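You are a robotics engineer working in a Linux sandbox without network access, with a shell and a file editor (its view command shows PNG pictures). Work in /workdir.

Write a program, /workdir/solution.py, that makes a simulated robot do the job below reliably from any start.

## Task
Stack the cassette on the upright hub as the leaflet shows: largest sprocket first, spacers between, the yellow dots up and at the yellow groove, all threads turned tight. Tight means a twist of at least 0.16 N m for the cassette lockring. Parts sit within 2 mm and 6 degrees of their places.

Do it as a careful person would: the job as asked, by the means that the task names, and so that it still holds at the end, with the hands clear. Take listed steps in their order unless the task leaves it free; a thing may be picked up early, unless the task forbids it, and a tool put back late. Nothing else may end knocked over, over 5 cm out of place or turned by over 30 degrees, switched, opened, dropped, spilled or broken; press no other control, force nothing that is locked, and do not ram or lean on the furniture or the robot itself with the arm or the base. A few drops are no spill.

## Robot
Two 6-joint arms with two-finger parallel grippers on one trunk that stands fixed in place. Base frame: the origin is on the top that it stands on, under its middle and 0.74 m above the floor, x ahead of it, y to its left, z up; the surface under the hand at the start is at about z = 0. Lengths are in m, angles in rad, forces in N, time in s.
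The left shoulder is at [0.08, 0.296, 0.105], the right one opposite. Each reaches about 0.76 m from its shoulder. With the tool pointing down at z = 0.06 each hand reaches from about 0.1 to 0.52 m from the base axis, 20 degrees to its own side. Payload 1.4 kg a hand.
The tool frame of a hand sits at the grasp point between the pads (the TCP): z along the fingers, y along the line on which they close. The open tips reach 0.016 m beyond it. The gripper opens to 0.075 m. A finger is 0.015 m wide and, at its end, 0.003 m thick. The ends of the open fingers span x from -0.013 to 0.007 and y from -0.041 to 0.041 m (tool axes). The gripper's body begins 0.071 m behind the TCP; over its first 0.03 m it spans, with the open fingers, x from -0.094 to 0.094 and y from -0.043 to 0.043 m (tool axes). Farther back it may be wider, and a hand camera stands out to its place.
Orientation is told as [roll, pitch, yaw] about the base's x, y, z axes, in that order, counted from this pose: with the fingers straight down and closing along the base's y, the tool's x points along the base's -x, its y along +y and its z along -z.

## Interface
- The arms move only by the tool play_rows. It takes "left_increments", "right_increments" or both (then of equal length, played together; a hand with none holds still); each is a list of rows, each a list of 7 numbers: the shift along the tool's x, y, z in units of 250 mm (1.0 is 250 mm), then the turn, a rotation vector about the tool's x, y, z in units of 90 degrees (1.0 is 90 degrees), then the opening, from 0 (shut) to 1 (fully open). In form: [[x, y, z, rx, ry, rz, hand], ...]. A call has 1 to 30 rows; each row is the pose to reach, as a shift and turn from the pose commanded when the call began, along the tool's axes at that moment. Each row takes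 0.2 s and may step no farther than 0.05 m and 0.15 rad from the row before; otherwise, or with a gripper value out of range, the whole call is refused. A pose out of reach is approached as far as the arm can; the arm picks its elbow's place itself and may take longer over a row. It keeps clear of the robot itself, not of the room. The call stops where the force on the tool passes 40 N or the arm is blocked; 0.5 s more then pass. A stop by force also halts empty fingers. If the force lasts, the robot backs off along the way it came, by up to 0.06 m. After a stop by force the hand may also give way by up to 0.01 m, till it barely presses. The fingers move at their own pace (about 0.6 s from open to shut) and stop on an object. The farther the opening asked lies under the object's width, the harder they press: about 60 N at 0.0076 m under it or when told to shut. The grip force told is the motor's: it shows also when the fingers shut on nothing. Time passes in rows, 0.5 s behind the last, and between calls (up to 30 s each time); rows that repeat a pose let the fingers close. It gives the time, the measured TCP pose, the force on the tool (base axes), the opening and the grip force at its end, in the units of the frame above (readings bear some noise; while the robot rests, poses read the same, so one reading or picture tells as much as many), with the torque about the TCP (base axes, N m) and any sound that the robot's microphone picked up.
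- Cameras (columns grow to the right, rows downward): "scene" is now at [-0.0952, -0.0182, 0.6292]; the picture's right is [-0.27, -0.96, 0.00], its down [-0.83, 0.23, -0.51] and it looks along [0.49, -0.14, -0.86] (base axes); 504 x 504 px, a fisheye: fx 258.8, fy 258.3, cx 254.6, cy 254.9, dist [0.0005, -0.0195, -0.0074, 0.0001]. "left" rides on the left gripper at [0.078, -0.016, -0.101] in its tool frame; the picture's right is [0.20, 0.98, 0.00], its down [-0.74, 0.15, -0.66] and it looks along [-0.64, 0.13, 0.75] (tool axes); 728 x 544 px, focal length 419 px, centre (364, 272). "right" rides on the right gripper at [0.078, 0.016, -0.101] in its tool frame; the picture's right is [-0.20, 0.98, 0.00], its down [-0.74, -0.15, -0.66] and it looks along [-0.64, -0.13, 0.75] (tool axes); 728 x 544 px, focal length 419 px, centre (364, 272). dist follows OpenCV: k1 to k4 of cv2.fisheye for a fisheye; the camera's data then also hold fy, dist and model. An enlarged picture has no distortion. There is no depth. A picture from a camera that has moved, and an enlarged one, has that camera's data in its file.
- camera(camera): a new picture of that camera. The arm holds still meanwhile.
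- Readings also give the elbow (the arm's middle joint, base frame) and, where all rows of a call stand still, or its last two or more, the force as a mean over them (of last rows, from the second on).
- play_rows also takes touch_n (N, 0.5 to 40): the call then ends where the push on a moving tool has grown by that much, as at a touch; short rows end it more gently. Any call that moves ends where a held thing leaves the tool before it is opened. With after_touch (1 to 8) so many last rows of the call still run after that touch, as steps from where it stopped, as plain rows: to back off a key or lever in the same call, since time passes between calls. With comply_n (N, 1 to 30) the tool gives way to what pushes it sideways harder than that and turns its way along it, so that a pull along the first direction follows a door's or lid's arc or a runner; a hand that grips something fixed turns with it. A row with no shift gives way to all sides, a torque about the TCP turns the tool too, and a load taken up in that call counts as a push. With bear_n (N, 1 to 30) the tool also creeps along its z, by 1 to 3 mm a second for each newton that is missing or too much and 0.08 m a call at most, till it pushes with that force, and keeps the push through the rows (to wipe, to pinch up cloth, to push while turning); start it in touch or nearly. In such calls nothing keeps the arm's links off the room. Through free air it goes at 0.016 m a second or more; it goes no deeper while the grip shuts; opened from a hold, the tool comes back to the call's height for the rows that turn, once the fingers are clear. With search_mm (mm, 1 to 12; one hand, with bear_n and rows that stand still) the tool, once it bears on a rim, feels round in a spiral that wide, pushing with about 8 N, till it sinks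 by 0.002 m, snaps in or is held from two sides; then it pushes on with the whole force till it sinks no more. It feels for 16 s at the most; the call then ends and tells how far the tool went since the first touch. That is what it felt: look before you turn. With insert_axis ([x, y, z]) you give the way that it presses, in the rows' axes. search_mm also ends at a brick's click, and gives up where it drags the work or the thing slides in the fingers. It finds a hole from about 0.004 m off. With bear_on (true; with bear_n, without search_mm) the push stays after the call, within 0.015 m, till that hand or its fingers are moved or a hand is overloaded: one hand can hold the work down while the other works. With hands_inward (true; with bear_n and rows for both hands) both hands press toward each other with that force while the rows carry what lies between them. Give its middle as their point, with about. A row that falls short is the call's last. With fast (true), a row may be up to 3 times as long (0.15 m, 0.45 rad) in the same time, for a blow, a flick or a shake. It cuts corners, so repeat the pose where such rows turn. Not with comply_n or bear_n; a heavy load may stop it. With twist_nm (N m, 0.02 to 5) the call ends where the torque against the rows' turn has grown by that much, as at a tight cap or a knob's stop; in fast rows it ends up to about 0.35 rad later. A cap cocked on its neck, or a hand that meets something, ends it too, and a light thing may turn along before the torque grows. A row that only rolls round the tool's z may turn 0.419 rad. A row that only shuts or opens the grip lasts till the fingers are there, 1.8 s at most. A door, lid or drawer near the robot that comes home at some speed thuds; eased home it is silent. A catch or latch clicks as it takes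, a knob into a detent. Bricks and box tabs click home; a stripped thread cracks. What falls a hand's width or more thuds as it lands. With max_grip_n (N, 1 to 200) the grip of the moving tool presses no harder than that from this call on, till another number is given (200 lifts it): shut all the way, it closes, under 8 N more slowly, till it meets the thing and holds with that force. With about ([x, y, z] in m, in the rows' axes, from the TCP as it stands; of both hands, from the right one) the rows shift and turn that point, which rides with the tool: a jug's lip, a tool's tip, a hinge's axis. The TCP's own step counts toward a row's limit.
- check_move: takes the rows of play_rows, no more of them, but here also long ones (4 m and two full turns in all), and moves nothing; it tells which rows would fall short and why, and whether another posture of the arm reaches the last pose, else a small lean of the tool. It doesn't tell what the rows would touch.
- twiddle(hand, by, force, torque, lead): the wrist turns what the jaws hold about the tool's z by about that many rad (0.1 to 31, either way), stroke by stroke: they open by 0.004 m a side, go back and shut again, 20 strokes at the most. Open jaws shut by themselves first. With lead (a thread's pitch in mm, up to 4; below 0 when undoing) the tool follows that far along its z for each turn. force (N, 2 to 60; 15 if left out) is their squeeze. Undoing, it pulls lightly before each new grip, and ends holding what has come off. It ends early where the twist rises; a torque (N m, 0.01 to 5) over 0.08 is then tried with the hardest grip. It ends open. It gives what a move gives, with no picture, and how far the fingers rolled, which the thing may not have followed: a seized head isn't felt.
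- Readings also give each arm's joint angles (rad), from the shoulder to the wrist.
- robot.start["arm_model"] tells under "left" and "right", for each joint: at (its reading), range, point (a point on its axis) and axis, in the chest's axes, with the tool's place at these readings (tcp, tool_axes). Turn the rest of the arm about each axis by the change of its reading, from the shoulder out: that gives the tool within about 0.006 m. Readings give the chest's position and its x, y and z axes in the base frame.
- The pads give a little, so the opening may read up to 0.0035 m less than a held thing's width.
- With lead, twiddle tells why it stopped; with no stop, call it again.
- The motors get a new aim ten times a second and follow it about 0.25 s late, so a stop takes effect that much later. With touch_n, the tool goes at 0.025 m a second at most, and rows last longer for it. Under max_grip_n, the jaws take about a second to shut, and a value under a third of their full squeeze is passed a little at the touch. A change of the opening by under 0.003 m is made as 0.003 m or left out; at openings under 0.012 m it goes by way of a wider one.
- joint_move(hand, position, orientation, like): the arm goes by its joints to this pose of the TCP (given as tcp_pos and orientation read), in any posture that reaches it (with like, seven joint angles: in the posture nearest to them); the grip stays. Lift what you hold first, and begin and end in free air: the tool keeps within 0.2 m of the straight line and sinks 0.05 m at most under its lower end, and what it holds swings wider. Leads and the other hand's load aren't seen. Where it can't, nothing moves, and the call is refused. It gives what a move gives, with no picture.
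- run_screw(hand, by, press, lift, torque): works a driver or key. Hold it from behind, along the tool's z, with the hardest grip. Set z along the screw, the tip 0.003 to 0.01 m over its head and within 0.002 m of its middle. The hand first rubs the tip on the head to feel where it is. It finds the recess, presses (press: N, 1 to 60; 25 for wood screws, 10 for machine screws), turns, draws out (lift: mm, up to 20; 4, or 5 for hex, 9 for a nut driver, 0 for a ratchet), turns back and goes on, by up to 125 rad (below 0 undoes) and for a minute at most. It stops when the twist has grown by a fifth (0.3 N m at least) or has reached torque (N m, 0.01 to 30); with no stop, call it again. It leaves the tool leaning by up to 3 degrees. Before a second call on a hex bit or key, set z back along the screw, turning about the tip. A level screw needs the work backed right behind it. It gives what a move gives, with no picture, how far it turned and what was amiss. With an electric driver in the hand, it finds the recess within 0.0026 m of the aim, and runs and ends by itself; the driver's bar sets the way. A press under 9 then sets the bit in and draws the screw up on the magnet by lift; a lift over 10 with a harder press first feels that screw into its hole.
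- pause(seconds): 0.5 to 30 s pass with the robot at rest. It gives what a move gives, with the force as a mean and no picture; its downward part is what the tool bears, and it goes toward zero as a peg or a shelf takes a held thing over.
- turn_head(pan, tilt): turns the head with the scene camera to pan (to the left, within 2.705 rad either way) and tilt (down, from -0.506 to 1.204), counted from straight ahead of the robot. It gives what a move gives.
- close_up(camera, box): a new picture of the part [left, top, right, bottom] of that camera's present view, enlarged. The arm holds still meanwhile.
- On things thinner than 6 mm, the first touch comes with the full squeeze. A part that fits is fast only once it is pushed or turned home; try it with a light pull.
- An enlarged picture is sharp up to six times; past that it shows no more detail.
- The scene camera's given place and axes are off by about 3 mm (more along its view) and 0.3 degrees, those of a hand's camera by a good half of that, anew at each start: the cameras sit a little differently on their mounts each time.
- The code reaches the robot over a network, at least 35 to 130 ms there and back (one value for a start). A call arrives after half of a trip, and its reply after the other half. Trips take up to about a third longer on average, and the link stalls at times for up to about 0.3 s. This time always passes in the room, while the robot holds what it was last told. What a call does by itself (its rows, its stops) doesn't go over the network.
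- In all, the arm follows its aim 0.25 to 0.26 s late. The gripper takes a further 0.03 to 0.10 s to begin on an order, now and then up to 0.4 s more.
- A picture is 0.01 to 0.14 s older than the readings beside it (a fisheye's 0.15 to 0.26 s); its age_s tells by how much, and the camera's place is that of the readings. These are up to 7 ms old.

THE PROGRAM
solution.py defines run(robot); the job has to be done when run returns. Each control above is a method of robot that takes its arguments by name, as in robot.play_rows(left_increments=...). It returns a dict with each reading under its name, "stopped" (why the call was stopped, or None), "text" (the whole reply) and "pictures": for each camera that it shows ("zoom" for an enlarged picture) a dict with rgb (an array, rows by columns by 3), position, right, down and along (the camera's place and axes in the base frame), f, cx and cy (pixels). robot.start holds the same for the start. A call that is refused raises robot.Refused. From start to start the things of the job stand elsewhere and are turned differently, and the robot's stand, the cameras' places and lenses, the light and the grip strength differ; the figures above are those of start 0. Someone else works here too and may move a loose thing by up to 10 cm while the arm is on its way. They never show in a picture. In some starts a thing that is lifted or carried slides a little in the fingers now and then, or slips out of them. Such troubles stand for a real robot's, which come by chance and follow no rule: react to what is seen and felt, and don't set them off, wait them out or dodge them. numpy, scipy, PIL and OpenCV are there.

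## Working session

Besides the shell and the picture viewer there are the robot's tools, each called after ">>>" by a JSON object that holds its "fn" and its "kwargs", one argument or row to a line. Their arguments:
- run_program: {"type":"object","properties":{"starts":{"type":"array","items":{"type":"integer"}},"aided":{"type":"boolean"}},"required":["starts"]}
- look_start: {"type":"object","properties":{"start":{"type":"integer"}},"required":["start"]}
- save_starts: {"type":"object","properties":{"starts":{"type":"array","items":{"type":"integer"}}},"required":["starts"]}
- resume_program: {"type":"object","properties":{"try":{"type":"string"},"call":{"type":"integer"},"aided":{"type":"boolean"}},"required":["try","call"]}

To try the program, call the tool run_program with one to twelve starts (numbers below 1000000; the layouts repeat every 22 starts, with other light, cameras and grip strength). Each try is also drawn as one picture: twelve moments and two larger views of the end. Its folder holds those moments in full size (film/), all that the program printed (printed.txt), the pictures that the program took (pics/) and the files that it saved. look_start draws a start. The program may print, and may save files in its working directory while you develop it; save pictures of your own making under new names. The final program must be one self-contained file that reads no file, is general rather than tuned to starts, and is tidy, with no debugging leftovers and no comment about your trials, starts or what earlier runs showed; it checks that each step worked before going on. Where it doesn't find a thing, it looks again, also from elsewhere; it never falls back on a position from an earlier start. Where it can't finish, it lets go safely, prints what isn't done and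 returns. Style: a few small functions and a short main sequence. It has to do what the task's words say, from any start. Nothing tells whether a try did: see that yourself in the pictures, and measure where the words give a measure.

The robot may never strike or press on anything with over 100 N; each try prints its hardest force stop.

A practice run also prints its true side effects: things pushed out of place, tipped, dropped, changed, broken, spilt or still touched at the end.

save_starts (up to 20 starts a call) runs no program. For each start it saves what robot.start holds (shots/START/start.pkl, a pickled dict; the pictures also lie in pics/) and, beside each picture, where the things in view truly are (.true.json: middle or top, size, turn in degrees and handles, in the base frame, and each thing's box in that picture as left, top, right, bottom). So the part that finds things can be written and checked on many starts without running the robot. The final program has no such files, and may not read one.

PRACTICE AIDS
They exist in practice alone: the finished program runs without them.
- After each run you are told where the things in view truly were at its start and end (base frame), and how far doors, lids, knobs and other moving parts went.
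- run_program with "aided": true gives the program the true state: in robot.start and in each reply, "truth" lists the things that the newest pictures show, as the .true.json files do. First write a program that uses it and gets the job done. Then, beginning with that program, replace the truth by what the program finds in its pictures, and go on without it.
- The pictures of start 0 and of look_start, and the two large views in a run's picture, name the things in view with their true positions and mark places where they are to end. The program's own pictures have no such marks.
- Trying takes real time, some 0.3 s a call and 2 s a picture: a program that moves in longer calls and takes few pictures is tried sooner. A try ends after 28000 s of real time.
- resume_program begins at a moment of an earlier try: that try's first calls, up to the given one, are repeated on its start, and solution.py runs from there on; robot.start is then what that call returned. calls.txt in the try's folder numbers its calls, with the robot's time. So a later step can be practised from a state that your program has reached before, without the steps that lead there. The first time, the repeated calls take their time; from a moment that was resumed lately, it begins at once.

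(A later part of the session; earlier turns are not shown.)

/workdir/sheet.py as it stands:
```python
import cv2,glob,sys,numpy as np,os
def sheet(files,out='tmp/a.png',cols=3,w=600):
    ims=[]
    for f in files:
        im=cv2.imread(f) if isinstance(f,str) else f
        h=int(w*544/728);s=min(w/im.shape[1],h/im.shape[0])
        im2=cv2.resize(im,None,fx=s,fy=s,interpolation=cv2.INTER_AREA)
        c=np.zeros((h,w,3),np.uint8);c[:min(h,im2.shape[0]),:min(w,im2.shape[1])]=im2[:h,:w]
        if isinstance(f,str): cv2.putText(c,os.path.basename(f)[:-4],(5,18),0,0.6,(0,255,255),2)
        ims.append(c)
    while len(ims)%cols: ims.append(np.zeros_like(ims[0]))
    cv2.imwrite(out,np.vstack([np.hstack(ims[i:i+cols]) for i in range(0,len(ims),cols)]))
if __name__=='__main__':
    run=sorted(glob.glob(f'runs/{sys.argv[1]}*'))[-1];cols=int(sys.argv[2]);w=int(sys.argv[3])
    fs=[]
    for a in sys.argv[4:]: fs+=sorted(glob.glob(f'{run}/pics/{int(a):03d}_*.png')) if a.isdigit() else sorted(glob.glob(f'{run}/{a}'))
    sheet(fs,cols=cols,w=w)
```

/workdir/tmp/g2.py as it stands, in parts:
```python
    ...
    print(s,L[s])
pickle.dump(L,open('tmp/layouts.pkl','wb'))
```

>>> {"fn": "run_program", "kwargs": {
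  "starts": [0]
}}

```text
start 0: the program crashed; ended at 4 s after 4 calls; force stops 0; side effects: none; picture: runs/007_start0/film.png
truly, at the start (base frame, m): thirty six tooth sprocket middle [0.486, 0.287, 0.086], turned 95.0 degrees; thirty two tooth sprocket middle [0.448, 0.283, 0.078], turned 95.0 degrees; sprocket spacer middle [0.42, -0.158, 0.027], turned -95.0 degrees; twenty eight tooth sprocket middle [0.41, 0.28, 0.07], turned 95.0 degrees; sprocket spacer middle [0.414, -0.229, 0.027], turned -95.0 degrees; twenty four tooth sprocket middle [0.372, 0.277, 0.062], turned 95.0 degrees; sprocket spacer middle [0.408, -0.301, 0.027], turned -95.0 degrees; twenty one tooth sprocket middle [0.333, 0.274, 0.056], turned 95.0 degrees; sprocket spacer middle [0.402, -0.373, 0.027], turned -95.0 degrees; eighteen tooth sprocket middle [0.295, 0.27, 0.05], turned 95.0 degrees; sixteen tooth sprocket middle [0.257, 0.267, 0.046], turned 95.0 degrees; fourteen tooth sprocket middle [0.273, -0.086, 0.025], turned -95.0 degrees; sprocket spacer middle [0.341, -0.26, 0.027], turned -95.0 degrees; twelve tooth sprocket middle [0.266, -0.175, 0.025], turned -95.0 degrees; sprocket spacer middle [0.335, -0.331, 0.027], turned -95.0 degrees; eleven tooth sprocket middle [0.259, -0.26, 0.026], turned -95.0 degrees
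truly, at the end (base frame, m): thirty six tooth sprocket middle [0.486, 0.287, 0.086], turned 95.0 degrees; sprocket spacer middle [0.425, -0.086, 0.027], turned -95.0 degrees; thirty two tooth sprocket middle [0.448, 0.283, 0.078], turned 95.0 degrees; sprocket spacer middle [0.42, -0.158, 0.027], turned -95.0 degrees; twenty eight tooth sprocket middle [0.41, 0.28, 0.07], turned 95.0 degrees; sprocket spacer middle [0.414, -0.229, 0.027], turned -95.0 degrees; twenty four tooth sprocket middle [0.372, 0.277, 0.062], turned 95.0 degrees; sprocket spacer middle [0.408, -0.301, 0.027], turned -95.0 degrees; twenty one tooth sprocket middle [0.333, 0.274, 0.056], turned 95.0 degrees; sprocket spacer middle [0.402, -0.373, 0.027], turned -95.0 degrees; eighteen tooth sprocket middle [0.295, 0.27, 0.05], turned 95.0 degrees; sprocket spacer middle [0.353, -0.116, 0.027], turned -95.0 degrees; sixteen tooth sprocket middle [0.257, 0.267, 0.046], turned 95.0 degrees; sprocket spacer middle [0.347, -0.188, 0.027], turned -95.0 degrees; fourteen tooth sprocket middle [0.273, -0.086, 0.025], turned -95.0 degrees; sprocket spacer middle [0.341, -0.26, 0.027], turned -95.0 degrees
[-0.0681  0.0001  0.71  ]
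solution.py:17: UserWarning: Gimbal lock detected. Setting third angle to zero since it is not possible to uniquely determine all angles.
  B.jm(pose([0.35,0.0,0.62],rz(-np.pi/2)@ry(-np.pi/2)@R0@rz(roll)))
Traceback (most recent call last):
  File "solution.py", line 17, in run
    B.jm(pose([0.35,0.0,0.62],rz(-np.pi/2)@ry(-np.pi/2)@R0@rz(roll)))
    ~~~~^^^^^^^^^^^^^^^^^^^^^^^^^^^^^^^^^^^^^^^^^^^^^^^^^^^^^^^^^^^^^
  File "/workdir/lib0.py", line 19, in jm
    s.r=s.robot.joint_move(hand=s.h,position=T[:3,3].tolist(),orientation=rpy(T[:3,:3]).tolist());s.cmd=T.copy();return s.r
        ~~~~~~~~~~~~~~~~~~^^^^^^^^^^^^^^^^^^^^^^^^^^^^^^^^^^^^^^^^^^^^^^^^^^^^^^^^^^^^^^^^^^^^^^^
Refused: it found no way there; nothing moved
```

```bash
cd /workdir; ls runs/007*/pics/*.png | xargs -n1 basename | tr '\n' ' '; cat runs/007*/printed.txt;  python3 sheet.py 007 2 728 'pics/*zoom.png'
```

```text
000_left.png 000_right.png 000_scene.png 003_scene.png [-0.0681  0.0001  0.71  ]
solution.py:17: UserWarning: Gimbal lock detected. Setting third angle to zero since it is not possible to uniquely determine all angles.
  B.jm(pose([0.35,0.0,0.62],rz(-np.pi/2)@ry(-np.pi/2)@R0@rz(roll)))
Traceback (most recent call last):
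  File "solution.py", line 17, in run
    B.jm(pose([0.35,0.0,0.62],rz(-np.pi/2)@ry(-np.pi/2)@R0@rz(roll)))
    ~~~~^^^^^^^^^^^^^^^^^^^^^^^^^^^^^^^^^^^^^^^^^^^^^^^^^^^^^^^^^^^^^
  File "/workdir/lib0.py", line 19, in jm
    s.r=s.robot.joint_move(hand=s.h,position=T[:3,3].tolist(),orientation=rpy(T[:3,:3]).tolist());s.cmd=T.copy();return s.r
        ~~~~~~~~~~~~~~~~~~^^^^^^^^^^^^^^^^^^^^^^^^^^^^^^^^^^^^^^^^^^^^^^^^^^^^^^^^^^^^^^^^^^^^^^^
Refused: it found no way there; nothing movedTraceback (most recent call last):
  File "/workdir/sheet.py", line 17, in <module>
    sheet(fs,cols=cols,w=w)
    ~~~~~^^^^^^^^^^^^^^^^^^
  File "/workdir/sheet.py", line 12, in sheet
    cv2.imwrite(out,np.vstack([np.hstack(ims[i:i+cols]) for i in range(0,len(ims),cols)]))
                    ~~~~~~~~~^^^^^^^^^^^^^^^^^^^^^^^^^^^^^^^^^^^^^^^^^^^^^^^^^^^^^^^^^^^^
    return _nx.concatenate(arrs, 0, dtype=dtype, casting=casting)
           ~~~~~~~~~~~~~~~^^^^^^^^^^^^^^^^^^^^^^^^^^^^^^^^^^^^^^^
ValueError: need at least one array to concatenate
```

View /workdir/tmp/a.png

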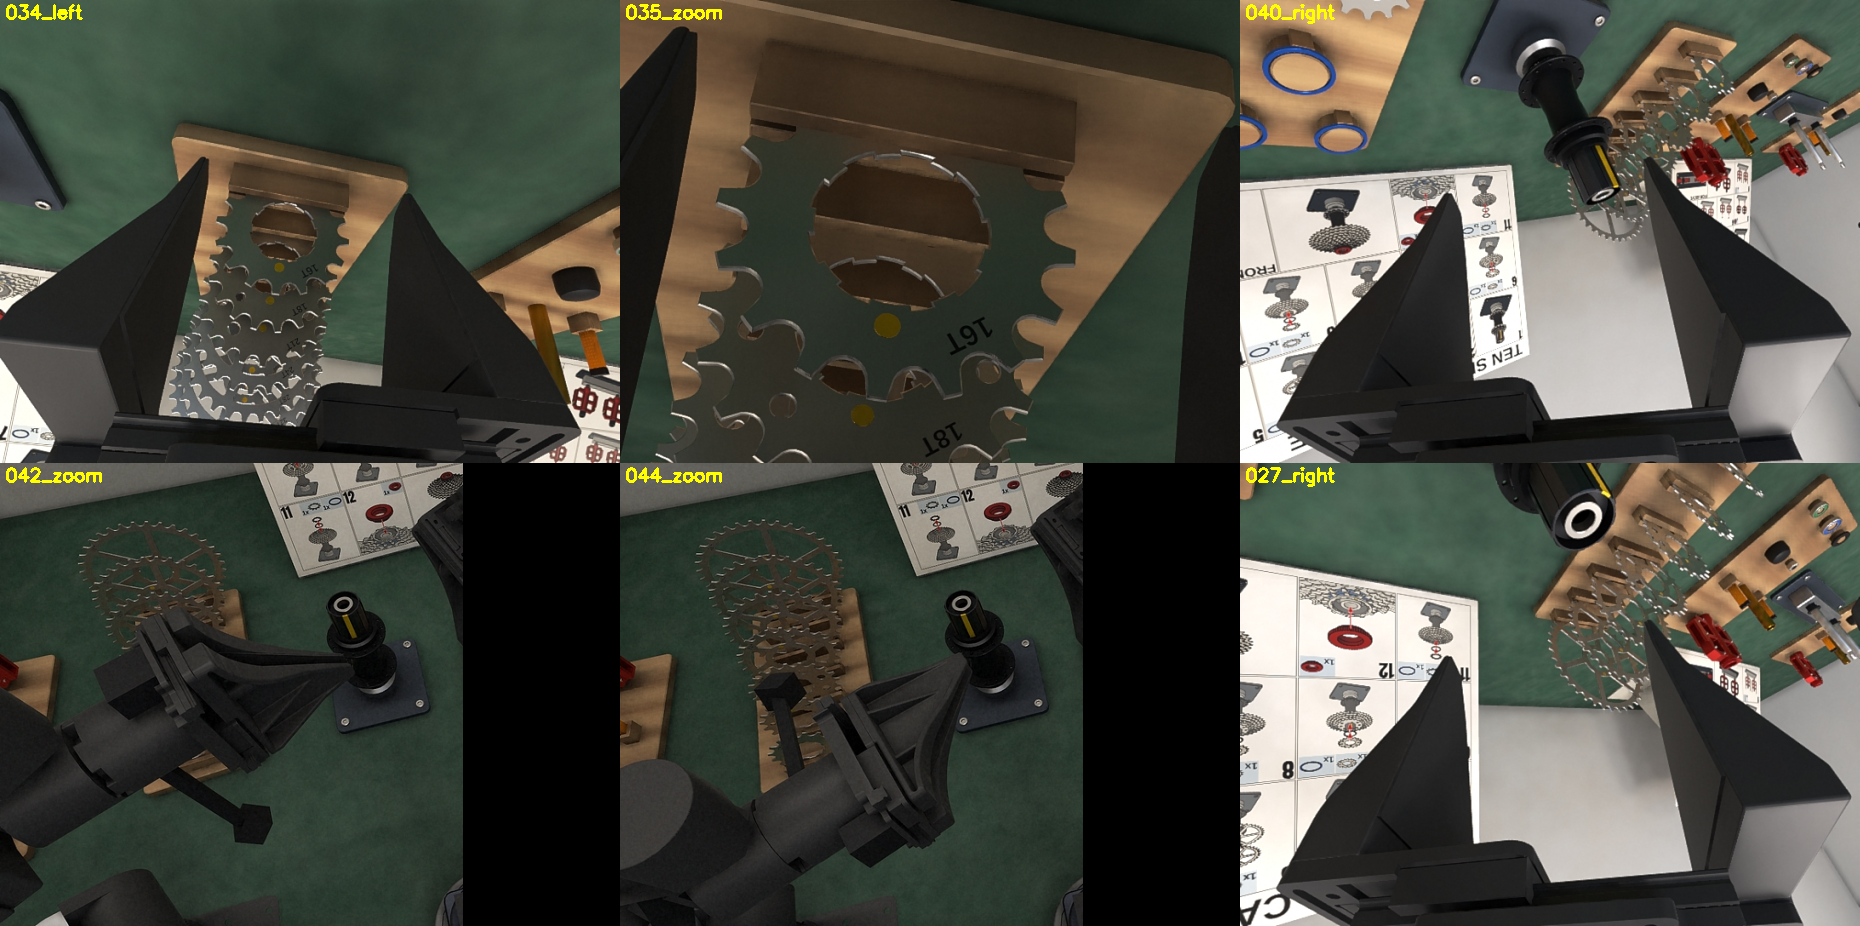

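```bash
cd /workdir; cat > lib1.py <<'E'
import numpy as np, pickle, time, cv2, json
from scipy.spatial.transform import Rotation as Rot
np.set_printoptions(precision=4,suppress=True,linewidth=200)
R0=np.diag([-1.,1,-1])
HOME=np.array([[0,0,1.],[0,1,0],[-1,0,0]])
def rx(a): c,s=np.cos(a),np.sin(a);return np.array([[1,0,0],[0,c,-s],[0,s,c]])
def ry(a): c,s=np.cos(a),np.sin(a);return np.array([[c,0,s],[0,1,0],[-s,0,c]])
def rz(a): c,s=np.cos(a),np.sin(a);return np.array([[c,-s,0],[s,c,0],[0,0,1]])
def pose(p=(0,0,0),R=np.eye(3)):
    T=np.eye(4);T[:3,:3]=R;T[:3,3]=p;return T
def shift(T,d): return pose(d)@T
inv=np.linalg.inv
def rotvec(R): return Rot.from_matrix(R).as_rotvec()
def read(r,h): return pose(r[h+'_tcp_pos'],Rot.from_euler('xyz',r[h+'_orientation']).as_matrix()@R0)
def diff(A,B): return np.r_[(B[:3,3]-A[:3,3])*1000,np.degrees(rotvec(B[:3,:3]@A[:3,:3].T))].round(2)
LO=np.array([-2.58,-1.536,0.035,-1.536,-1.536,-2.059]);HI=np.array([2.58,2.059,3.054,1.536,1.536,2.059])
L1,L2,BEND=0.264,np.hypot(0.245,0.06),np.arctan2(0.06,0.245)
def ik(side,T):
    R=T[:3,:3]
    W=T[:3,3]-0.1663*R[:,2]-0.044*R[:,0]-np.array([0.06,0.3*side,0.105])
    az=np.arctan2(W[1],W[0]);r=np.hypot(W[0],W[1])-0.02
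    M=rz(-az)@R@HOME.T
    yaw=np.arcsin(np.clip(M[1,0],-1,1));pitch=np.arctan2(-M[2,0],M[0,0]);roll=np.arctan2(-M[1,2],M[1,1])
    a=r-0.074*np.cos(pitch);b=W[2]+0.074*np.sin(pitch)
    c=(a*a+b*b-L1*L1-L2*L2)/(2*L1*L2)
    if abs(c)>1: return None
    e=np.arccos(c)
    q2=np.arctan2(a,b)-np.arctan2(L2*np.sin(e),L1+L2*np.cos(e));q3=e+BEND
    return np.array([az,q2,q3,pitch-q2-q3+np.pi/2,yaw,roll])
def frames(side,q):
    F=[pose([0.06,0.3*side,0.105],rz(q[0]))@pose([0.02,0,0],ry(q[1]))]
    F.append(F[-1]@pose([0,0,0.264],ry(q[2]-np.pi/2)))
    F.append(F[-1]@pose([0.245,0,0.06],ry(q[3])))
    F.append(F[-1]@pose([0.074,0,0],rz(q[4])))
    F.append(F[-1]@pose(R=rx(q[5]))@pose([0.1663,0,-0.044],HOME))
    return F
def fk(side,q): return frames(side,q)[-1]
def margin(q): return -1 if q is None else min((q-LO).min(),(HI-q).min(),q[2]-BEND-0.15)
class Arm:
    def __init__(s,robot,h):
        s.robot=robot;s.h=h;s.side=1 if h=='left' else -1;s.r=robot.start;s.cmd=read(s.r,h);s.open=min(1.,s.r[h+'_gripper_width']/0.075)
    @property
    def T(s): return read(s.r,s.h)
    @property
    def F(s): return np.array(s.r[s.h+'_wrist_force'])
    @property
    def width(s): return s.r[s.h+'_gripper_width']
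    def play(s,Ts,opening=None,**kw):
        if opening is not None: s.open=opening
        for i in range(0,len(Ts),30):
            rows=[]
            for T in Ts[i:i+30]:
                D=inv(s.cmd)@T;rows.append([float(x) for x in (*(D[:3,3]/0.25),*(rotvec(D[:3,:3])/(np.pi/2)),s.open)])
            s.r=s.robot.play_rows(**{s.h+'_increments':rows},**kw);s.cmd=T.copy()
            if s.r['stopped'] or 'bear_n' in kw or 'comply_n' in kw:
                if s.r['stopped']: print('STOP',s.r['stopped'])
                s.cmd=s.T;break
        return s.r
    def go(s,T,step=0.03,turn=0.12,hold=0,**kw):
        D=inv(s.cmd)@T;v=rotvec(D[:3,:3])
        n=max(1,int(np.ceil(max(np.linalg.norm(D[:3,3])/step,np.linalg.norm(v)/turn))))
        Ts=[s.cmd@pose(D[:3,3]*k/n,Rot.from_rotvec(v*k/n).as_matrix()) for k in list(range(1,n+1))+[n]*hold]
        m=min(margin(ik(s.side,t)) for t in Ts)
        if m<0: print('LIMIT',m,ik(s.side,T))
        return s.play(Ts,**kw)
    def swing(s,T,**kw):
        a,b=ik(s.side,s.cmd),ik(s.side,T)
        if margin(b)<0: print('LIMIT',b)
        for n in range(1,200):
            Ts=[fk(s.side,a+(b-a)*k/n) for k in range(n+1)]
            if all(np.linalg.norm(A[:3,3]-B[:3,3])<0.04 and np.linalg.norm(rotvec(A[:3,:3].T@B[:3,:3]))<0.14 for A,B in zip(Ts,Ts[1:])): break
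        return s.play(Ts[1:],**kw)
    def settle(s,T,tol=0.4,n=6,**kw):
        for i in range(n):
            e=diff(s.T,T)
            if np.linalg.norm(e[:3])<tol and np.linalg.norm(e[3:])<0.4: break
            s.go(s.cmd@inv(s.T)@T,**kw)
        return diff(T,s.T)
def pixel(pic,P):
    d=np.array(P)-pic['position'];z=d@pic['along'];xy=np.array([d@pic['right']/z,d@pic['down']/z])
    if 'dist' in pic:
        K=np.array([[pic['f'],0,pic['cx']],[0,pic['fy'],pic['cy']],[0,0,1]])
        return cv2.fisheye.distortPoints(xy.reshape(1,1,2),K,np.array(pic['dist']))[0,0],np.linalg.norm(d)
    return xy*pic['f']+[pic['cx'],pic['cy']],z
def zoom(robot,cam,pic,P,size):
    (u,v),z=pixel(pic,P);H,W=pic['rgb'].shape[:2]
    h=min(pic['f']*size/z/2,H/2);w=h*W/H
    u=np.clip(u,w,W-w);v=np.clip(v,h,H-h)
    return robot.close_up(camera=cam,box=[float(x) for x in (u-w,v-h,u+w,v+h)])
E
cat > solution.py <<'E'
import sys; sys.path.insert(0,'/workdir')
from lib1 import *
def run(robot):
    B=Arm(robot,'left')
    robot.turn_head(pan=0.0,tilt=0.4)
    B.swing(pose([0.25,0.3,0.22],ry(-0.5)@R0))
    pic=robot.camera(camera='scene')['pictures']['scene'];print(pic['position'])
    P=np.array([0.3,0.0,0.5]);d=P-pic['position'];el=np.arctan2(-d[2],d[0])
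    for roll in (0,np.pi/2):
      for op in (0.1,):
        R=rz(-np.pi/2)@ry(-np.pi/2)@R0@rz(roll-el)
        B.swing(pose(P,R))
        B.go(B.cmd,opening=op,hold=4);print(B.T,B.r['left_gripper_width'],diff(B.cmd,B.T))
        zoom(robot,'scene',pic,B.T[:3,3]-0.03*B.T[:3,2],0.14)
        zoom(robot,'scene',pic,B.T[:3,3]-0.12*B.T[:3,2],0.36)
    for op in (0,0.3,0.55,0.8,1):
        B.go(B.cmd,opening=op,hold=4);print(op,B.r['left_gripper_width'],B.r['left_gripper_force'])
        robot.camera(camera='left')
E
python3 -c "
from lib1 import *
q=np.array([.2,.4,1.2,1.,.3,.5]);print(ik(1,fk(1,q)))
for roll in (0,np.pi/2): print(ik(1,pose([0.3,0,0.5],rz(-np.pi/2)@ry(-np.pi/2)@R0@rz(roll-0.45))))
"
```

```text
[0.2 0.4 1.2 1.  0.3 0.5]
[-0.4763  0.0457  1.0209  0.5042 -1.0945 -0.45  ]
[-0.5884 -0.1978  1.3456  0.423  -0.9824  1.1208]
```

>>> {"fn": "run_program", "kwargs": {
  "starts": [0]
}}

```text
start 0: the program ran to its end; ended at 24 s after 21 calls; force stops 0; side effects: none; picture: runs/008_start0/film.png
truly, at the start (base frame, m): thirty six tooth sprocket middle [0.486, 0.287, 0.086], turned 95.0 degrees; thirty two tooth sprocket middle [0.448, 0.283, 0.078], turned 95.0 degrees; sprocket spacer middle [0.42, -0.158, 0.027], turned -95.0 degrees; twenty eight tooth sprocket middle [0.41, 0.28, 0.07], turned 95.0 degrees; sprocket spacer middle [0.414, -0.229, 0.027], turned -95.0 degrees; twenty four tooth sprocket middle [0.372, 0.277, 0.062], turned 95.0 degrees; sprocket spacer middle [0.408, -0.301, 0.027], turned -95.0 degrees; twenty one tooth sprocket middle [0.333, 0.274, 0.056], turned 95.0 degrees; sprocket spacer middle [0.402, -0.373, 0.027], turned -95.0 degrees; eighteen tooth sprocket middle [0.295, 0.27, 0.05], turned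 95.0 degrees; sixteen tooth sprocket middle [0.257, 0.267, 0.046], turned 95.0 degrees; fourteen tooth sprocket middle [0.273, -0.086, 0.025], turned -95.0 degrees; sprocket spacer middle [0.341, -0.26, 0.027], turned -95.0 degrees; twelve tooth sprocket middle [0.266, -0.175, 0.025], turned -95.0 degrees; sprocket spacer middle [0.335, -0.331, 0.027], turned -95.0 degrees; eleven tooth sprocket middle [0.259, -0.26, 0.026], turned -95.0 degrees
truly, at the end (base frame, m): thirty six tooth sprocket middle [0.486, 0.287, 0.086], turned 95.0 degrees; sprocket spacer middle [0.425, -0.086, 0.027], turned -95.0 degrees; thirty two tooth sprocket middle [0.448, 0.283, 0.078], turned 95.0 degrees; sprocket spacer middle [0.42, -0.158, 0.027], turned -95.0 degrees; twenty eight tooth sprocket middle [0.41, 0.28, 0.07], turned 95.0 degrees; sprocket spacer middle [0.414, -0.229, 0.027], turned -95.0 degrees; twenty four tooth sprocket middle [0.372, 0.277, 0.062], turned 95.0 degrees; sprocket spacer middle [0.408, -0.301, 0.027], turned -95.0 degrees; twenty one tooth sprocket middle [0.333, 0.274, 0.056], turned 95.0 degrees; sprocket spacer middle [0.402, -0.373, 0.027], turned -95.0 degrees; eighteen tooth sprocket middle [0.295, 0.27, 0.05], turned 95.0 degrees; sprocket spacer middle [0.353, -0.116, 0.027], turned -95.0 degrees; sixteen tooth sprocket middle [0.257, 0.267, 0.046], turned 95.0 degrees; sprocket spacer middle [0.347, -0.188, 0.027], turned -95.0 degrees; fourteen tooth sprocket middle [0.273, -0.086, 0.025], turned -95.0 degrees; sprocket spacer middle [0.341, -0.26, 0.027], turned -95.0 degrees
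[-0.0674 -0.      0.6819]
[[-0.4429  0.8966 -0.0016  0.2999]
 [ 0.0022 -0.0007 -1.      0.0007]
 [-0.8966 -0.4429 -0.0017  0.4999]
 [ 0.      0.      0.      1.    ]] 0.0081 [-0.1   0.7  -0.1   0.1  -0.05 -0.09]
[[ 0.8943  0.4475  0.0019  0.3013]
 [ 0.0032 -0.0022 -1.     -0.0001]
 [-0.4475  0.8943 -0.0034  0.4993]
 [ 0.      0.      0.      1.    ]] 0.0081 [ 1.3  -0.1  -0.7   0.19  0.25  0.11]
0 0.0 42.7
0.3 0.0218 0.1
0.55 0.0411 0.1
0.8 0.0599 0.1
1 0.0751 0.1
```

```bash
cd /workdir; ls runs/008*/pics/*.png | xargs -n1 basename | tr '\n' ' ';  python3 sheet.py 008 2 728 'pics/*zoom.png'
```

```text
000_left.png 000_right.png 000_scene.png 003_scene.png 007_zoom.png 008_zoom.png 011_zoom.png 013_zoom.png 015_left.png 017_left.png 020_left.png 022_left.png 024_left.png 
```

View /workdir/tmp/a.png

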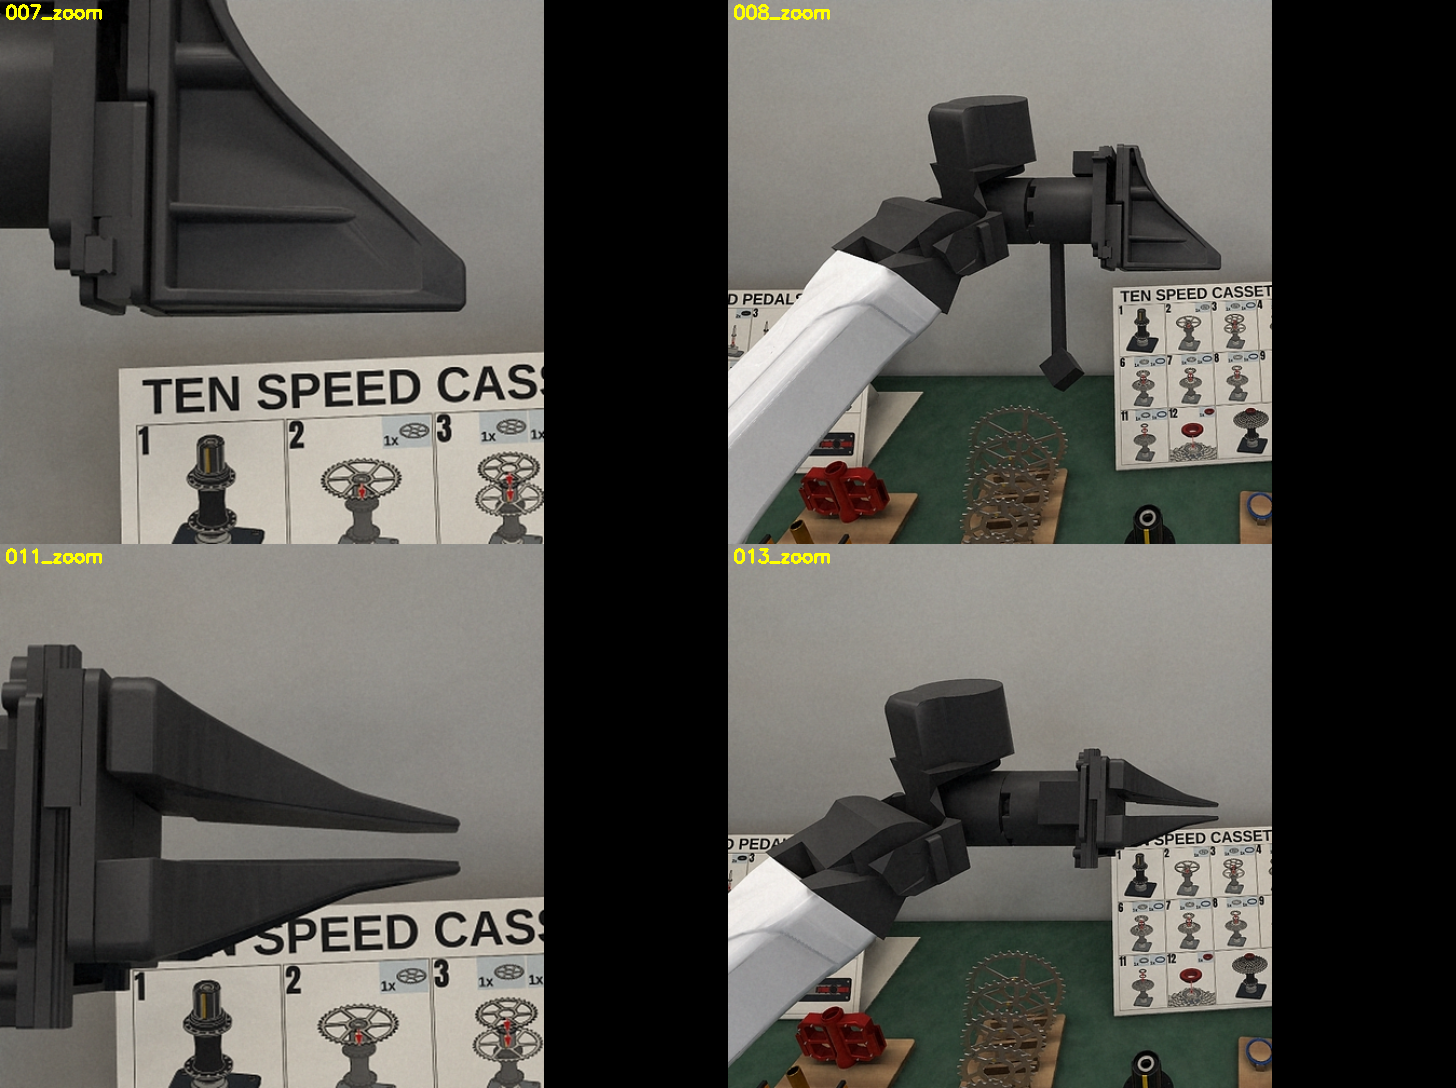

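```bash
cd /workdir
cat > tmp/plan1.py <<'E'
import sys; sys.path.insert(0,'/workdir')
from lib1 import *
L=pickle.load(open('tmp/layouts.pkl','rb'))
RAD=np.array([149,133,117,101,89,77,69])/2000
def balls(side,q):
    F=frames(side,q);B=[]
    def add(T,pts,r):
        for p in pts: B.append([*(T[:3,:3]@np.array(p)+T[:3,3]),r])
    add(F[0],[(0,0,z) for z in (0.07,0.14,0.2,0.264)],0.045)
    add(F[1],[(x,0,0.06) for x in (0.03,0.09,0.14,0.19,0.245)],0.038)
    add(F[2],[(0.04,0,0.02),(0.074,0,0.065)],0.042)
    T=F[4]
    add(T,[(-0.044,0,z) for z in (-0.12,-0.15,-0.18)],0.032)
    add(T,[(x,y,-0.085) for x in (-0.075,-0.043,-0.012) for y in (-0.026,0.026)],0.024)
    add(T,[(0.085,-0.016*side,-0.112)],0.026);add(T,[(0.03,-0.008*side,-0.115)],0.012)
    add(T,[(-0.012,0,-0.045),(-0.04,0,-0.05)],0.024)
    return np.array(B)
def disc(B,c,n,R,half=0.001):
    d=B[:,:3]-c;a=d@n;r=np.linalg.norm(d-np.outer(a,n),axis=1)
    return (np.hypot(np.maximum(r-R,0),np.maximum(abs(a)-half,0))-B[:,3]).min()
Z=np.array([0,0,1.])
def clear(side,q,lay,k,at_hub):
    B=balls(side,q);hub=lay['hub']
    a=np.radians(lay['ryaw']-90);n=np.array([np.cos(a),np.sin(a),0])
    c={}
    c['table']=(B[:,2]-B[:,3]).min()-0.012
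    c['pole']=disc(B,np.array([-0.075,0,0.3]),Z,0.035,0.3)
    c['hub']=disc(B,np.array([*hub[:2],0.08]),Z,0.03,0.08)
    if k: c['stack']=disc(B,np.array([*hub[:2],0.123]),Z,0.075)
    for j in range(k+1,7):
        p=lay['s36']+(lay['s16']-lay['s36'])*j/6;p[2]=0.012+RAD[j]
        c[f'r{j}']=disc(B,p,n,RAD[j])
    c['otherbase']=disc(B,np.array([0.06,-0.3*side,0.1]),Z,0.06,0.1)
    m=min(c,key=c.get);return c[m],m
def option(lay,k,side,flip,phi):
    a=np.radians(lay['ryaw']-90);n=np.array([np.cos(a),np.sin(a),0])
    p=lay['s36']+(lay['s16']-lay['s36'])*k/6;p[2]=0.012+RAD[k]
    # part frame: z = dot face normal, x = toward dot
    P=pose(p,np.c_[Z,np.cross(-n,Z),-n]);H=pose([*lay['hub'][:2],0.17],rz(np.pi))
    u=np.array([np.cos(phi),np.sin(phi),0]);y=flip*Z
    G=pose(u*(RAD[k]+0.016-0.012),np.c_[np.cross(y,-u),y,-u])
    Ts=[P@G,shift(P@G,[0,0,0.03]),H@G,shift(H@G,[0,0,-0.04+0.004*k]),shift(H@G,[0,0,-0.04+0.004*k])@pose([0,0,-0.03])]
    ms=[];cs=[]
    for i,T in enumerate(Ts):
        q=ik(side,T);ms.append(margin(q))
        if ms[-1]<0: return -1,None
        cs.append(clear(side,q,lay,k,i>1))
    c=min(cs);return min(min(ms)/10,c[0]),(round(min(ms),2),int(np.argmin(ms)),round(c[0],3),c[1],cs.index(c))
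if __name__=='__main__':
  for s,lay in L.items():
    out=[]
    for k in range(7):
        best=max(((option(lay,k,side,flip,np.radians(phi)),side,flip,phi) for side in (1,-1) for flip in (1,-1) for phi in range(-80,81,5)),key=lambda x:x[0][0])
        out.append(f"{'LR'[best[1]<0]}{'+-'[best[2]<0]}{best[3]:3d} {best[0][0]*1000:4.0f}"+(f" {best[0][1]}" if 0.012>best[0][0]>-1 else ''))
    print(s,lay['hub'][:2],' | '.join(out).replace('np.float64',''))
E
python3 -c "
import pickle,cv2,numpy as np
for s,px in ((0,(238,355)),(3,(1774-1512,428)),(14,(1245-1008,305))):
  c=pickle.load(open(f'shots/{s}/start.pkl','rb'))['pictures']['scene']
  K=np.array([[c['f'],0,c['cx']],[0,c['fy'],c['cy']],[0,0,1]])
  for dx in (0,20):
    x,y=cv2.fisheye.undistortPoints(np.array([[(px[0]+dx,px[1])]],float),K,c['dist'])[0,0]
    r=c['along']+x*c['right']+y*c['down'];print(c['position']+r*(0-c['position'][2])/r[2])
"; time python3 tmp/plan1.py
```

```text
[ 0.00458748 -0.00491452  0.        ]
[-0.00811206 -0.05120368  0.        ]
[ 0.00478147 -0.01478725  0.        ]
[ 0.0040178  -0.06203492  0.        ]
[0.01170047 0.00324018 0.        ]
[ 0.00076408 -0.04386872  0.        ]
0 [0.3091 0.059 ] L+-80 -1000 | L+-80 -1000 | L+-80 -1000 | L+-10    7 ((0.08), 1, (0.007), 'stack', 3) | L+-15    5 ((0.1), 1, (0.005), 'stack', 3) | L+-20    5 ((0.1), 1, (0.005), 'stack', 3) | L+-10    7 ((0.17), 1, (0.007), 'stack', 3)
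1 [ 0.3084 -0.1833] L+-80 -1000 | L+-80 -1000 | L+-80 -1000 | L+-80 -1000 | L+-80 -1000 | L+-80 -1000 | L+-80 -1000
2 [0.308  0.0157] L+-80 -1000 | L+-80 -1000 | L+ -5    1 ((0.01), 4, (0.012), 'stack', 3) | L+-10    7 ((0.08), 1, (0.007), 'stack', 3) | L+-15    5 ((0.1), 1, (0.005), 'stack', 3) | L+-20    5 ((0.1), 1, (0.005), 'stack', 3) | L+-15    7 ((0.12), 1, (0.007), 'stack', 3)
3 [ 0.2585 -0.0398] L+-80 -1000 | L+-80 -1000 | L+-80 -1000 | L--15    5 ((0.05), 1, (0.007), 'stack', 3) | L--20    5 ((0.05), 1, (0.005), 'stack', 3) | L--15    5 ((0.1), 1, (0.005), 'stack', 3) | L--15    7 ((0.1), 1, (0.007), 'stack', 3)
4 [ 0.3202 -0.1872] L+-80 -1000 | L+-80 -1000 | L+-80 -1000 | L+ -5  -10 ((0.03), 1, (-0.01), 'otherbase', 4) | L+-10    5 ((0.07), 1, (0.005), 'stack', 3) | L--15    5 ((0.08), 1, (0.005), 'stack', 3) | L--20    7 ((0.08), 1, (0.007), 'stack', 3)
5 [ 0.3134 -0.0822] L+-80 -1000 | L+-80 -1000 | L+-80 -1000 | L- -5    2 ((0.02), 1, (0.007), 'stack', 3) | L- -5    5 ((0.09), 1, (0.005), 'stack', 3) | L- -5    5 ((0.11), 4, (0.005), 'stack', 3) | L- -5    7 ((0.13), 4, (0.007), 'stack', 3)
6 [ 0.3147 -0.084 ] L+-80 -1000 | L+-80 -1000 | L- -5    0 ((0.0), 1, (0.012), 'stack', 3) | L- -5    7 ((0.07), 1, (0.007), 'stack', 3) | L--10    5 ((0.06), 1, (0.005), 'stack', 3) | L--10    5 ((0.1), 1, (0.005), 'stack', 3) | L--10    7 ((0.13), 1, (0.007), 'stack', 3)
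7 [ 0.3212 -0.1831] L+-80 -1000 | L+-80 -1000 | L+-80 -1000 | L+-80 -1000 | L-  0   -8 ((0.0), 4, (-0.008), 'otherbase', 4) | L- -5   -1 ((0.0), 1, (-0.001), 'otherbase', 4) | L- -5    2 ((0.06), 1, (0.002), 'otherbase', 4)
8 [ 0.3203 -0.0854] L+-80 -1000 | L+-80 -1000 | L+-80 -1000 | L- -5    0 ((0.0), 1, (0.007), 'stack', 3) | L- -5    5 ((0.07), 1, (0.005), 'stack', 3) | L- -5    5 ((0.12), 1, (0.005), 'stack', 3) | L- -5    7 ((0.15), 4, (0.007), 'stack', 3)
9 [0.3186 0.1179] L+-80 -1000 | L+-80 -1000 | L+-80 -1000 | L+ -5    7 ((0.08), 4, (0.007), 'stack', 3) | L+ -5    5 ((0.11), 4, (0.005), 'stack', 3) | L+ -5    5 ((0.13), 4, (0.005), 'stack', 3) | L+-10    7 ((0.08), 4, (0.007), 'stack', 3)
10 [ 0.3151 -0.1852] L+-80 -1000 | L+-80 -1000 | L+-80 -1000 | L+-80 -1000 | L- -5  -12 ((0.03), 1, (-0.012), 'otherbase', 4) | L- -5   -7 ((0.08), 1, (-0.007), 'otherbase', 4) | L--10    1 ((0.01), 1, (0.002), 'otherbase', 4)
11 [ 0.2638 -0.0342] L+-80 -1000 | L+-80 -1000 | L+-80 -1000 | L+-80 -1000 | L--15    3 ((0.03), 1, (0.005), 'stack', 3) | L--15    5 ((0.07), 1, (0.005), 'stack', 3) | L--15    7 ((0.09), 1, (0.007), 'stack', 3)
12 [ 0.3125 -0.0843] L+-80 -1000 | L+-80 -1000 | L- -5    4 ((0.04), 1, (0.012), 'stack', 3) | L- -5    7 ((0.07), 4, (0.007), 'stack', 3) | L--10    5 ((0.1), 1, (0.005), 'stack', 3) | L--10    5 ((0.12), 1, (0.005), 'stack', 3) | L- -5    7 ((0.12), 4, (0.007), 'stack', 3)
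13 [ 0.3222 -0.0904] L+-80 -1000 | L+-80 -1000 | L+-80 -1000 | L- -5    7 ((0.07), 1, (0.007), 'stack', 3) | L--15    5 ((0.11), 1, (0.005), 'stack', 3) | L--15    5 ((0.17), 1, (0.005), 'stack', 3) | L--15    7 ((0.19), 1, (0.007), 'stack', 3)
14 [ 0.3145 -0.0814] L+-80 -1000 | L+-80 -1000 | L+-80 -1000 | L- -5    6 ((0.06), 1, (0.007), 'stack', 3) | L- -5    5 ((0.1), 4, (0.005), 'stack', 3) | L- -5    5 ((0.12), 4, (0.005), 'stack', 3) | L--15    7 ((0.08), 1, (0.007), 'stack', 3)
15 [ 0.274  -0.0307] L+-80 -1000 | L+-80 -1000 | L+-80 -1000 | L+-80 -1000 | L--10    3 ((0.03), 1, (0.005), 'stack', 3) | L--10    5 ((0.08), 1, (0.005), 'stack', 3) | L--10    7 ((0.1), 4, (0.007), 'stack', 3)
16 [ 0.27 -0.37] L+-80 -1000 | L+-80 -1000 | L+-80 -1000 | L+-80 -1000 | L+-80 -1000 | L+-80 -1000 | L+-80 -1000
17 [0.3113 0.0165] L+-80 -1000 | L+-80 -1000 | L+-80 -1000 | L- -5    3 ((0.03), 1, (0.007), 'stack', 3) | L- -5    5 ((0.1), 1, (0.005), 'stack', 3) | L--10    5 ((0.09), 1, (0.005), 'stack', 3) | L- -5    7 ((0.15), 4, (0.007), 'stack', 3)
18 [ 0.3136 -0.1905] L+-80 -1000 | L+-80 -1000 | L+-80 -1000 | L+-80 -1000 | L+-80 -1000 | L+-80 -1000 | L-  0   -9 ((0.01), 4, (-0.009), 'otherbase', 4)
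19 [ 0.3161 -0.0835] L+-80 -1000 | L+-80 -1000 | L+-80 -1000 | L- -5    5 ((0.05), 1, (0.007), 'stack', 3) | L- -5    5 ((0.1), 4, (0.005), 'stack', 3) | L--15    5 ((0.05), 1, (0.005), 'stack', 3) | L--10    7 ((0.15), 1, (0.007), 'stack', 3)
20 [0.3222 0.0113] L+-80 -1000 | L+-80 -1000 | L+ -5    2 ((0.02), 1, (0.012), 'stack', 3) | L- -5    7 ((0.08), 1, (0.007), 'stack', 3) | L--10    5 ((0.08), 1, (0.005), 'stack', 3) | L--15    5 ((0.08), 1, (0.005), 'stack', 3) | L--10    7 ((0.15), 1, (0.007), 'stack', 3)
21 [ 0.3183 -0.0868] L+-80 -1000 | L+-80 -1000 | L+-80 -1000 | L+-80 -1000 | L-  0    0 ((0.0), 4, (0.005), 'stack', 3) | L- -5    5 ((0.06), 1, (0.005), 'stack', 3) | L- -5    7 ((0.11), 1, (0.007), 'stack', 3)
real	0m7.416s
user	0m7.363s
sys	0m0.084s
```

```bash
cd /workdir
cat > tmp/plan2.py <<'E'
import sys; sys.path.insert(0,'/workdir'); sys.path.insert(0,'/workdir/tmp')
import plan1
from plan1 import *
def clear(side,q,lay,k,at_hub):
    B=balls(side,q);hub=lay['hub']
    a=np.radians(lay['ryaw']-90);n=np.array([np.cos(a),np.sin(a),0])
    c={}
    c['table']=(B[:,2]-B[:,3]).min()-0.012
    c['pole']=disc(B,np.array([-0.01,0,0.3]),Z,0.03,0.3)
    c['hub']=disc(B,np.array([*hub[:2],0.08]),Z,0.03,0.08)+0.005
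    if k: c['stack']=disc(B[:-2] if at_hub else B,np.array([*hub[:2],0.123]),Z,0.075)
    for j in range(k+1,7):
        p=lay['s36']+(lay['s16']-lay['s36'])*j/6;p[2]=0.012+RAD[j]
        c[f'r{j}']=disc(B,p,n,RAD[j])
    c['otherbase']=disc(B,np.array([0.06,-0.3*side,0.1]),Z,0.06,0.1)
    m=min(c,key=c.get);return c[m],m
def grasp(k,flip,phi,beta,depth=0.012):
    u=np.array([np.cos(phi),np.sin(phi),0]);y=flip*Z;w=np.array([np.cos(phi+beta),np.sin(phi+beta),0])
    return pose(w*(RAD[k]-depth)+0.016*u,np.c_[np.cross(y,-u),y,-u])
def ok(side,Ts,lay,k,at_hub):
    for T in Ts:
        q=ik(side,T)
        if margin(q)<0.08 or clear(side,q,lay,k,at_hub)[0]<0.008: return False
    return True
def rackpose(lay,k):
    a=np.radians(lay['ryaw']-90);n=np.array([np.cos(a),np.sin(a),0])
    p=lay['s36']+(lay['s16']-lay['s36'])*k/6;p[2]=0.012+RAD[k]
    return pose(p,np.c_[Z,np.cross(-n,Z),-n])
def rng(v):
    if not v: return '-'
    v=sorted(set(v));o=[];a=v[0]
    for x,y in zip(v,v[1:]+[999]):
        if y-x>5: o.append(f'{a}..{x}');a=y
    return ','.join(o)
if __name__=='__main__':
  for s,lay in L.items():
    for k in (0,2,6):
        P=rackpose(lay,k);H=pose([*lay['hub'][:2],0.17],rz(np.pi));o=''
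        for side in (1,-1):
            r=[];h=[]
            for phi in range(-130,131,5):
              for flip in (1,-1):
                for beta in ((0,-25,25,-50,50) if k<3 else (0,)):
                    G=grasp(k,flip,np.radians(phi),np.radians(beta))
                    if phi not in r and ok(side,[P@G,shift(P@G,[0,0,0.022]),P@G@pose([0,0,-0.025])],lay,k,False): r.append(phi)
                    lo=shift(H@G,[0,0,-0.035+0.004*k])
                    if phi not in h and abs(beta)<30 and ok(side,[H@G,lo,lo@pose([0,0,-0.03])],lay,k,True): h.append(phi)
            o+=f"  {'LR'[side<0]} rack {rng(r):14s} hub {rng(h):14s}"
        print(f'{s:2d}',k,o)
E
time python3 tmp/plan2.py
```

```text
 0 0   L rack -              hub -20..-15        R rack -90..-75       hub 10..50,60..100
 0 2   L rack -5..40         hub -20..-10        R rack -80..-55       hub 10..100       
 0 6   L rack -15..55        hub -85..-65,-20..-5  R rack -              hub 5..105        
 1 0   L rack 10..90         hub -115..-95       R rack -40..-10       hub -             
 1 2   L rack 5..80          hub -115..-55       R rack -40..0         hub -             
 1 6   L rack 0..60          hub -120..-10       R rack -60..10        hub -             
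 2 0   L rack -              hub -30..-15        R rack -90..-30       hub 10..40,65..95 
 2 2   L rack -5..40         hub -30..-10        R rack -              hub 10..40,65..95 
 2 6   L rack -30..55        hub -95..-65,-35..-5  R rack -60..-20       hub 5..45,60..100 
 3 0   L rack -              hub -45..-30        R rack -45..-20       hub 30..30,75..75 
 3 2   L rack -10..55        hub -45..-35,-25..-15  R rack -40..-15       hub 25..30,75..80 
 3 6   L rack -20..55        hub -105..-70,-50..-40,-30..-15  R rack -60..-20       hub 20..25,80..85 
 4 0   L rack -              hub -45..-10        R rack -40..-10       hub -             
 4 2   L rack 5..60          hub -115..-75,-45..-10  R rack -70..-65,-55..-5 hub -             
 4 6   L rack -20..55        hub -120..-10       R rack -60..-5        hub -             
 5 0   L rack 10..80         hub -50..-15        R rack -85..-85       hub 15..15,65..65 
 5 2   L rack 0..80          hub -105..-105,-90..-75,-60..-10  R rack -80..-30       hub 10..15,65..70 
 5 6   L rack -10..60        hub -110..-5        R rack -20..-10       hub 5..15,65..75  
 6 0   L rack 5..75          hub -35..-15        R rack -45..-20       hub 15..15,65..65 
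 6 2   L rack -5..75         hub -105..-45,-35..-10  R rack -40..-10       hub 10..15,65..70 
 6 6   L rack -15..55        hub -110..-5        R rack -60..-5        hub 5..15,65..75  
 7 0   L rack 15..90         hub -40..-10        R rack -80..-20       hub -             
 7 2   L rack 5..80          hub -115..-90,-50..-10  R rack -40..-10       hub -             
 7 6   L rack 0..60          hub -120..-10       R rack -50..-50,-30..5 hub -             
 8 0   L rack 10..85         hub -40..-10        R rack -              hub 15..15,65..65 
 8 2   L rack 0..80          hub -105..-95,-50..-10  R rack -80..-25       hub 10..15,65..70 
 8 6   L rack -10..60        hub -110..-5        R rack -20..-5        hub 5..15,65..75  
 9 0   L rack -              hub -               R rack -90..-90       hub 15..105       
 9 2   L rack -              hub -10..-10        R rack -75..-65       hub 10..110       
 9 6   L rack -20..40        hub -65..-60,-10..-5  R rack -              hub 5..110        
10 0   L rack 5..90          hub -115..-110,-30..-20  R rack -50..-15       hub -             
10 2   L rack 0..80          hub -115..-45,-30..-10  R rack -40..-5        hub -             
10 6   L rack -5..60         hub -120..-10       R rack -60..5         hub -             
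11 0   L rack 5..65          hub -45..-45,-35..-30  R rack -90..-35       hub 30..30,75..80 
11 2   L rack -5..70         hub -100..-100,-45..-15  R rack -40..-20       hub 20..30,75..85 
11 6   L rack -15..55        hub -105..-70,-45..-35,-25..-15  R rack -60..-15       hub 20..30,75..90 
12 0   L rack 15..45         hub -30..-15        R rack -75..-10       hub 15..15,65..65 
12 2   L rack -10..55        hub -105..-10       R rack -80..-10       hub 10..15,65..70 
12 6   L rack -10..30,40..55 hub -110..-5        R rack -20..-20       hub 5..15,65..75  
13 0   L rack -              hub -70..-10        R rack -85..-30       hub 15..15,60..65 
13 2   L rack 5..30          hub -105..-5        R rack -40..-25       hub 5..15,60..70  
13 6   L rack -30..55        hub -110..-5        R rack -60..-20       hub 5..15,65..75  
14 0   L rack 10..75         hub -35..-15        R rack -45..-20       hub 15..15,65..65 
14 2   L rack 0..75          hub -105..-75,-35..-10  R rack -35..-15       hub 10..15,65..70 
14 6   L rack -15..60        hub -105..-5        R rack -60..-5        hub 5..15,65..75  
15 0   L rack 5..80          hub -40..-35        R rack -90..-30       hub 20..30,75..80 
15 2   L rack 0..80          hub -100..-80,-40..-30,-20..-15  R rack -30..-15       hub 20..30,75..85 
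15 6   L rack -10..55        hub -105..-70,-45..-35,-25..-10  R rack -45..-5        hub 10..10,20..30,75..90
16 0   L rack 25..90         hub -               R rack -              hub -             
16 2   L rack 20..80         hub -130..-95       R rack -35..10        hub -             
16 6   L rack 25..60         hub -130..-70       R rack -20..20        hub -             
17 0   L rack 10..80         hub -30..-10        R rack -              hub 10..40,65..95 
17 2   L rack 0..80          hub -30..-10        R rack -              hub 10..40,65..95 
17 6   L rack -5..60         hub -90..-65,-35..-5  R rack -              hub 5..45,60..100 
18 0   L rack 25..90         hub -60..-15        R rack -80..-20       hub -             
18 2   L rack 10..80         hub -115..-105,-60..-15  R rack -35..-10       hub -             
18 6   L rack 0..60          hub -120..-10       R rack -25..5         hub -             
19 0   L rack 15..70         hub -40..-15        R rack -90..-25       hub 15..15,65..65 
19 2   L rack -5..75         hub -105..-85,-45..-10  R rack -35..-15       hub 10..15,65..70 
19 6   L rack -15..60        hub -110..-5        R rack -60..-10       hub 5..15,65..75  
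20 0   L rack 10..65         hub -25..-10        R rack -75..-30       hub 10..35,65..90 
20 2   L rack -5..70         hub -90..-80,-30..-5  R rack -25..-25       hub 5..40,60..95  
20 6   L rack -15..55        hub -95..-60,-35..-5  R rack -60..-15       hub 5..45,55..95  
21 0   L rack 15..90         hub -55..-15        R rack -80..-70,-60..-60 hub 15..15,65..65 
21 2   L rack 5..80          hub -105..-105,-55..-10  R rack -75..-20       hub 10..15,65..70 
21 6   L rack -5..60         hub -110..-5        R rack -10..0         hub 5..15,65..75  
real	0m10.552s
user	0m10.473s
sys	0m0.121s
```

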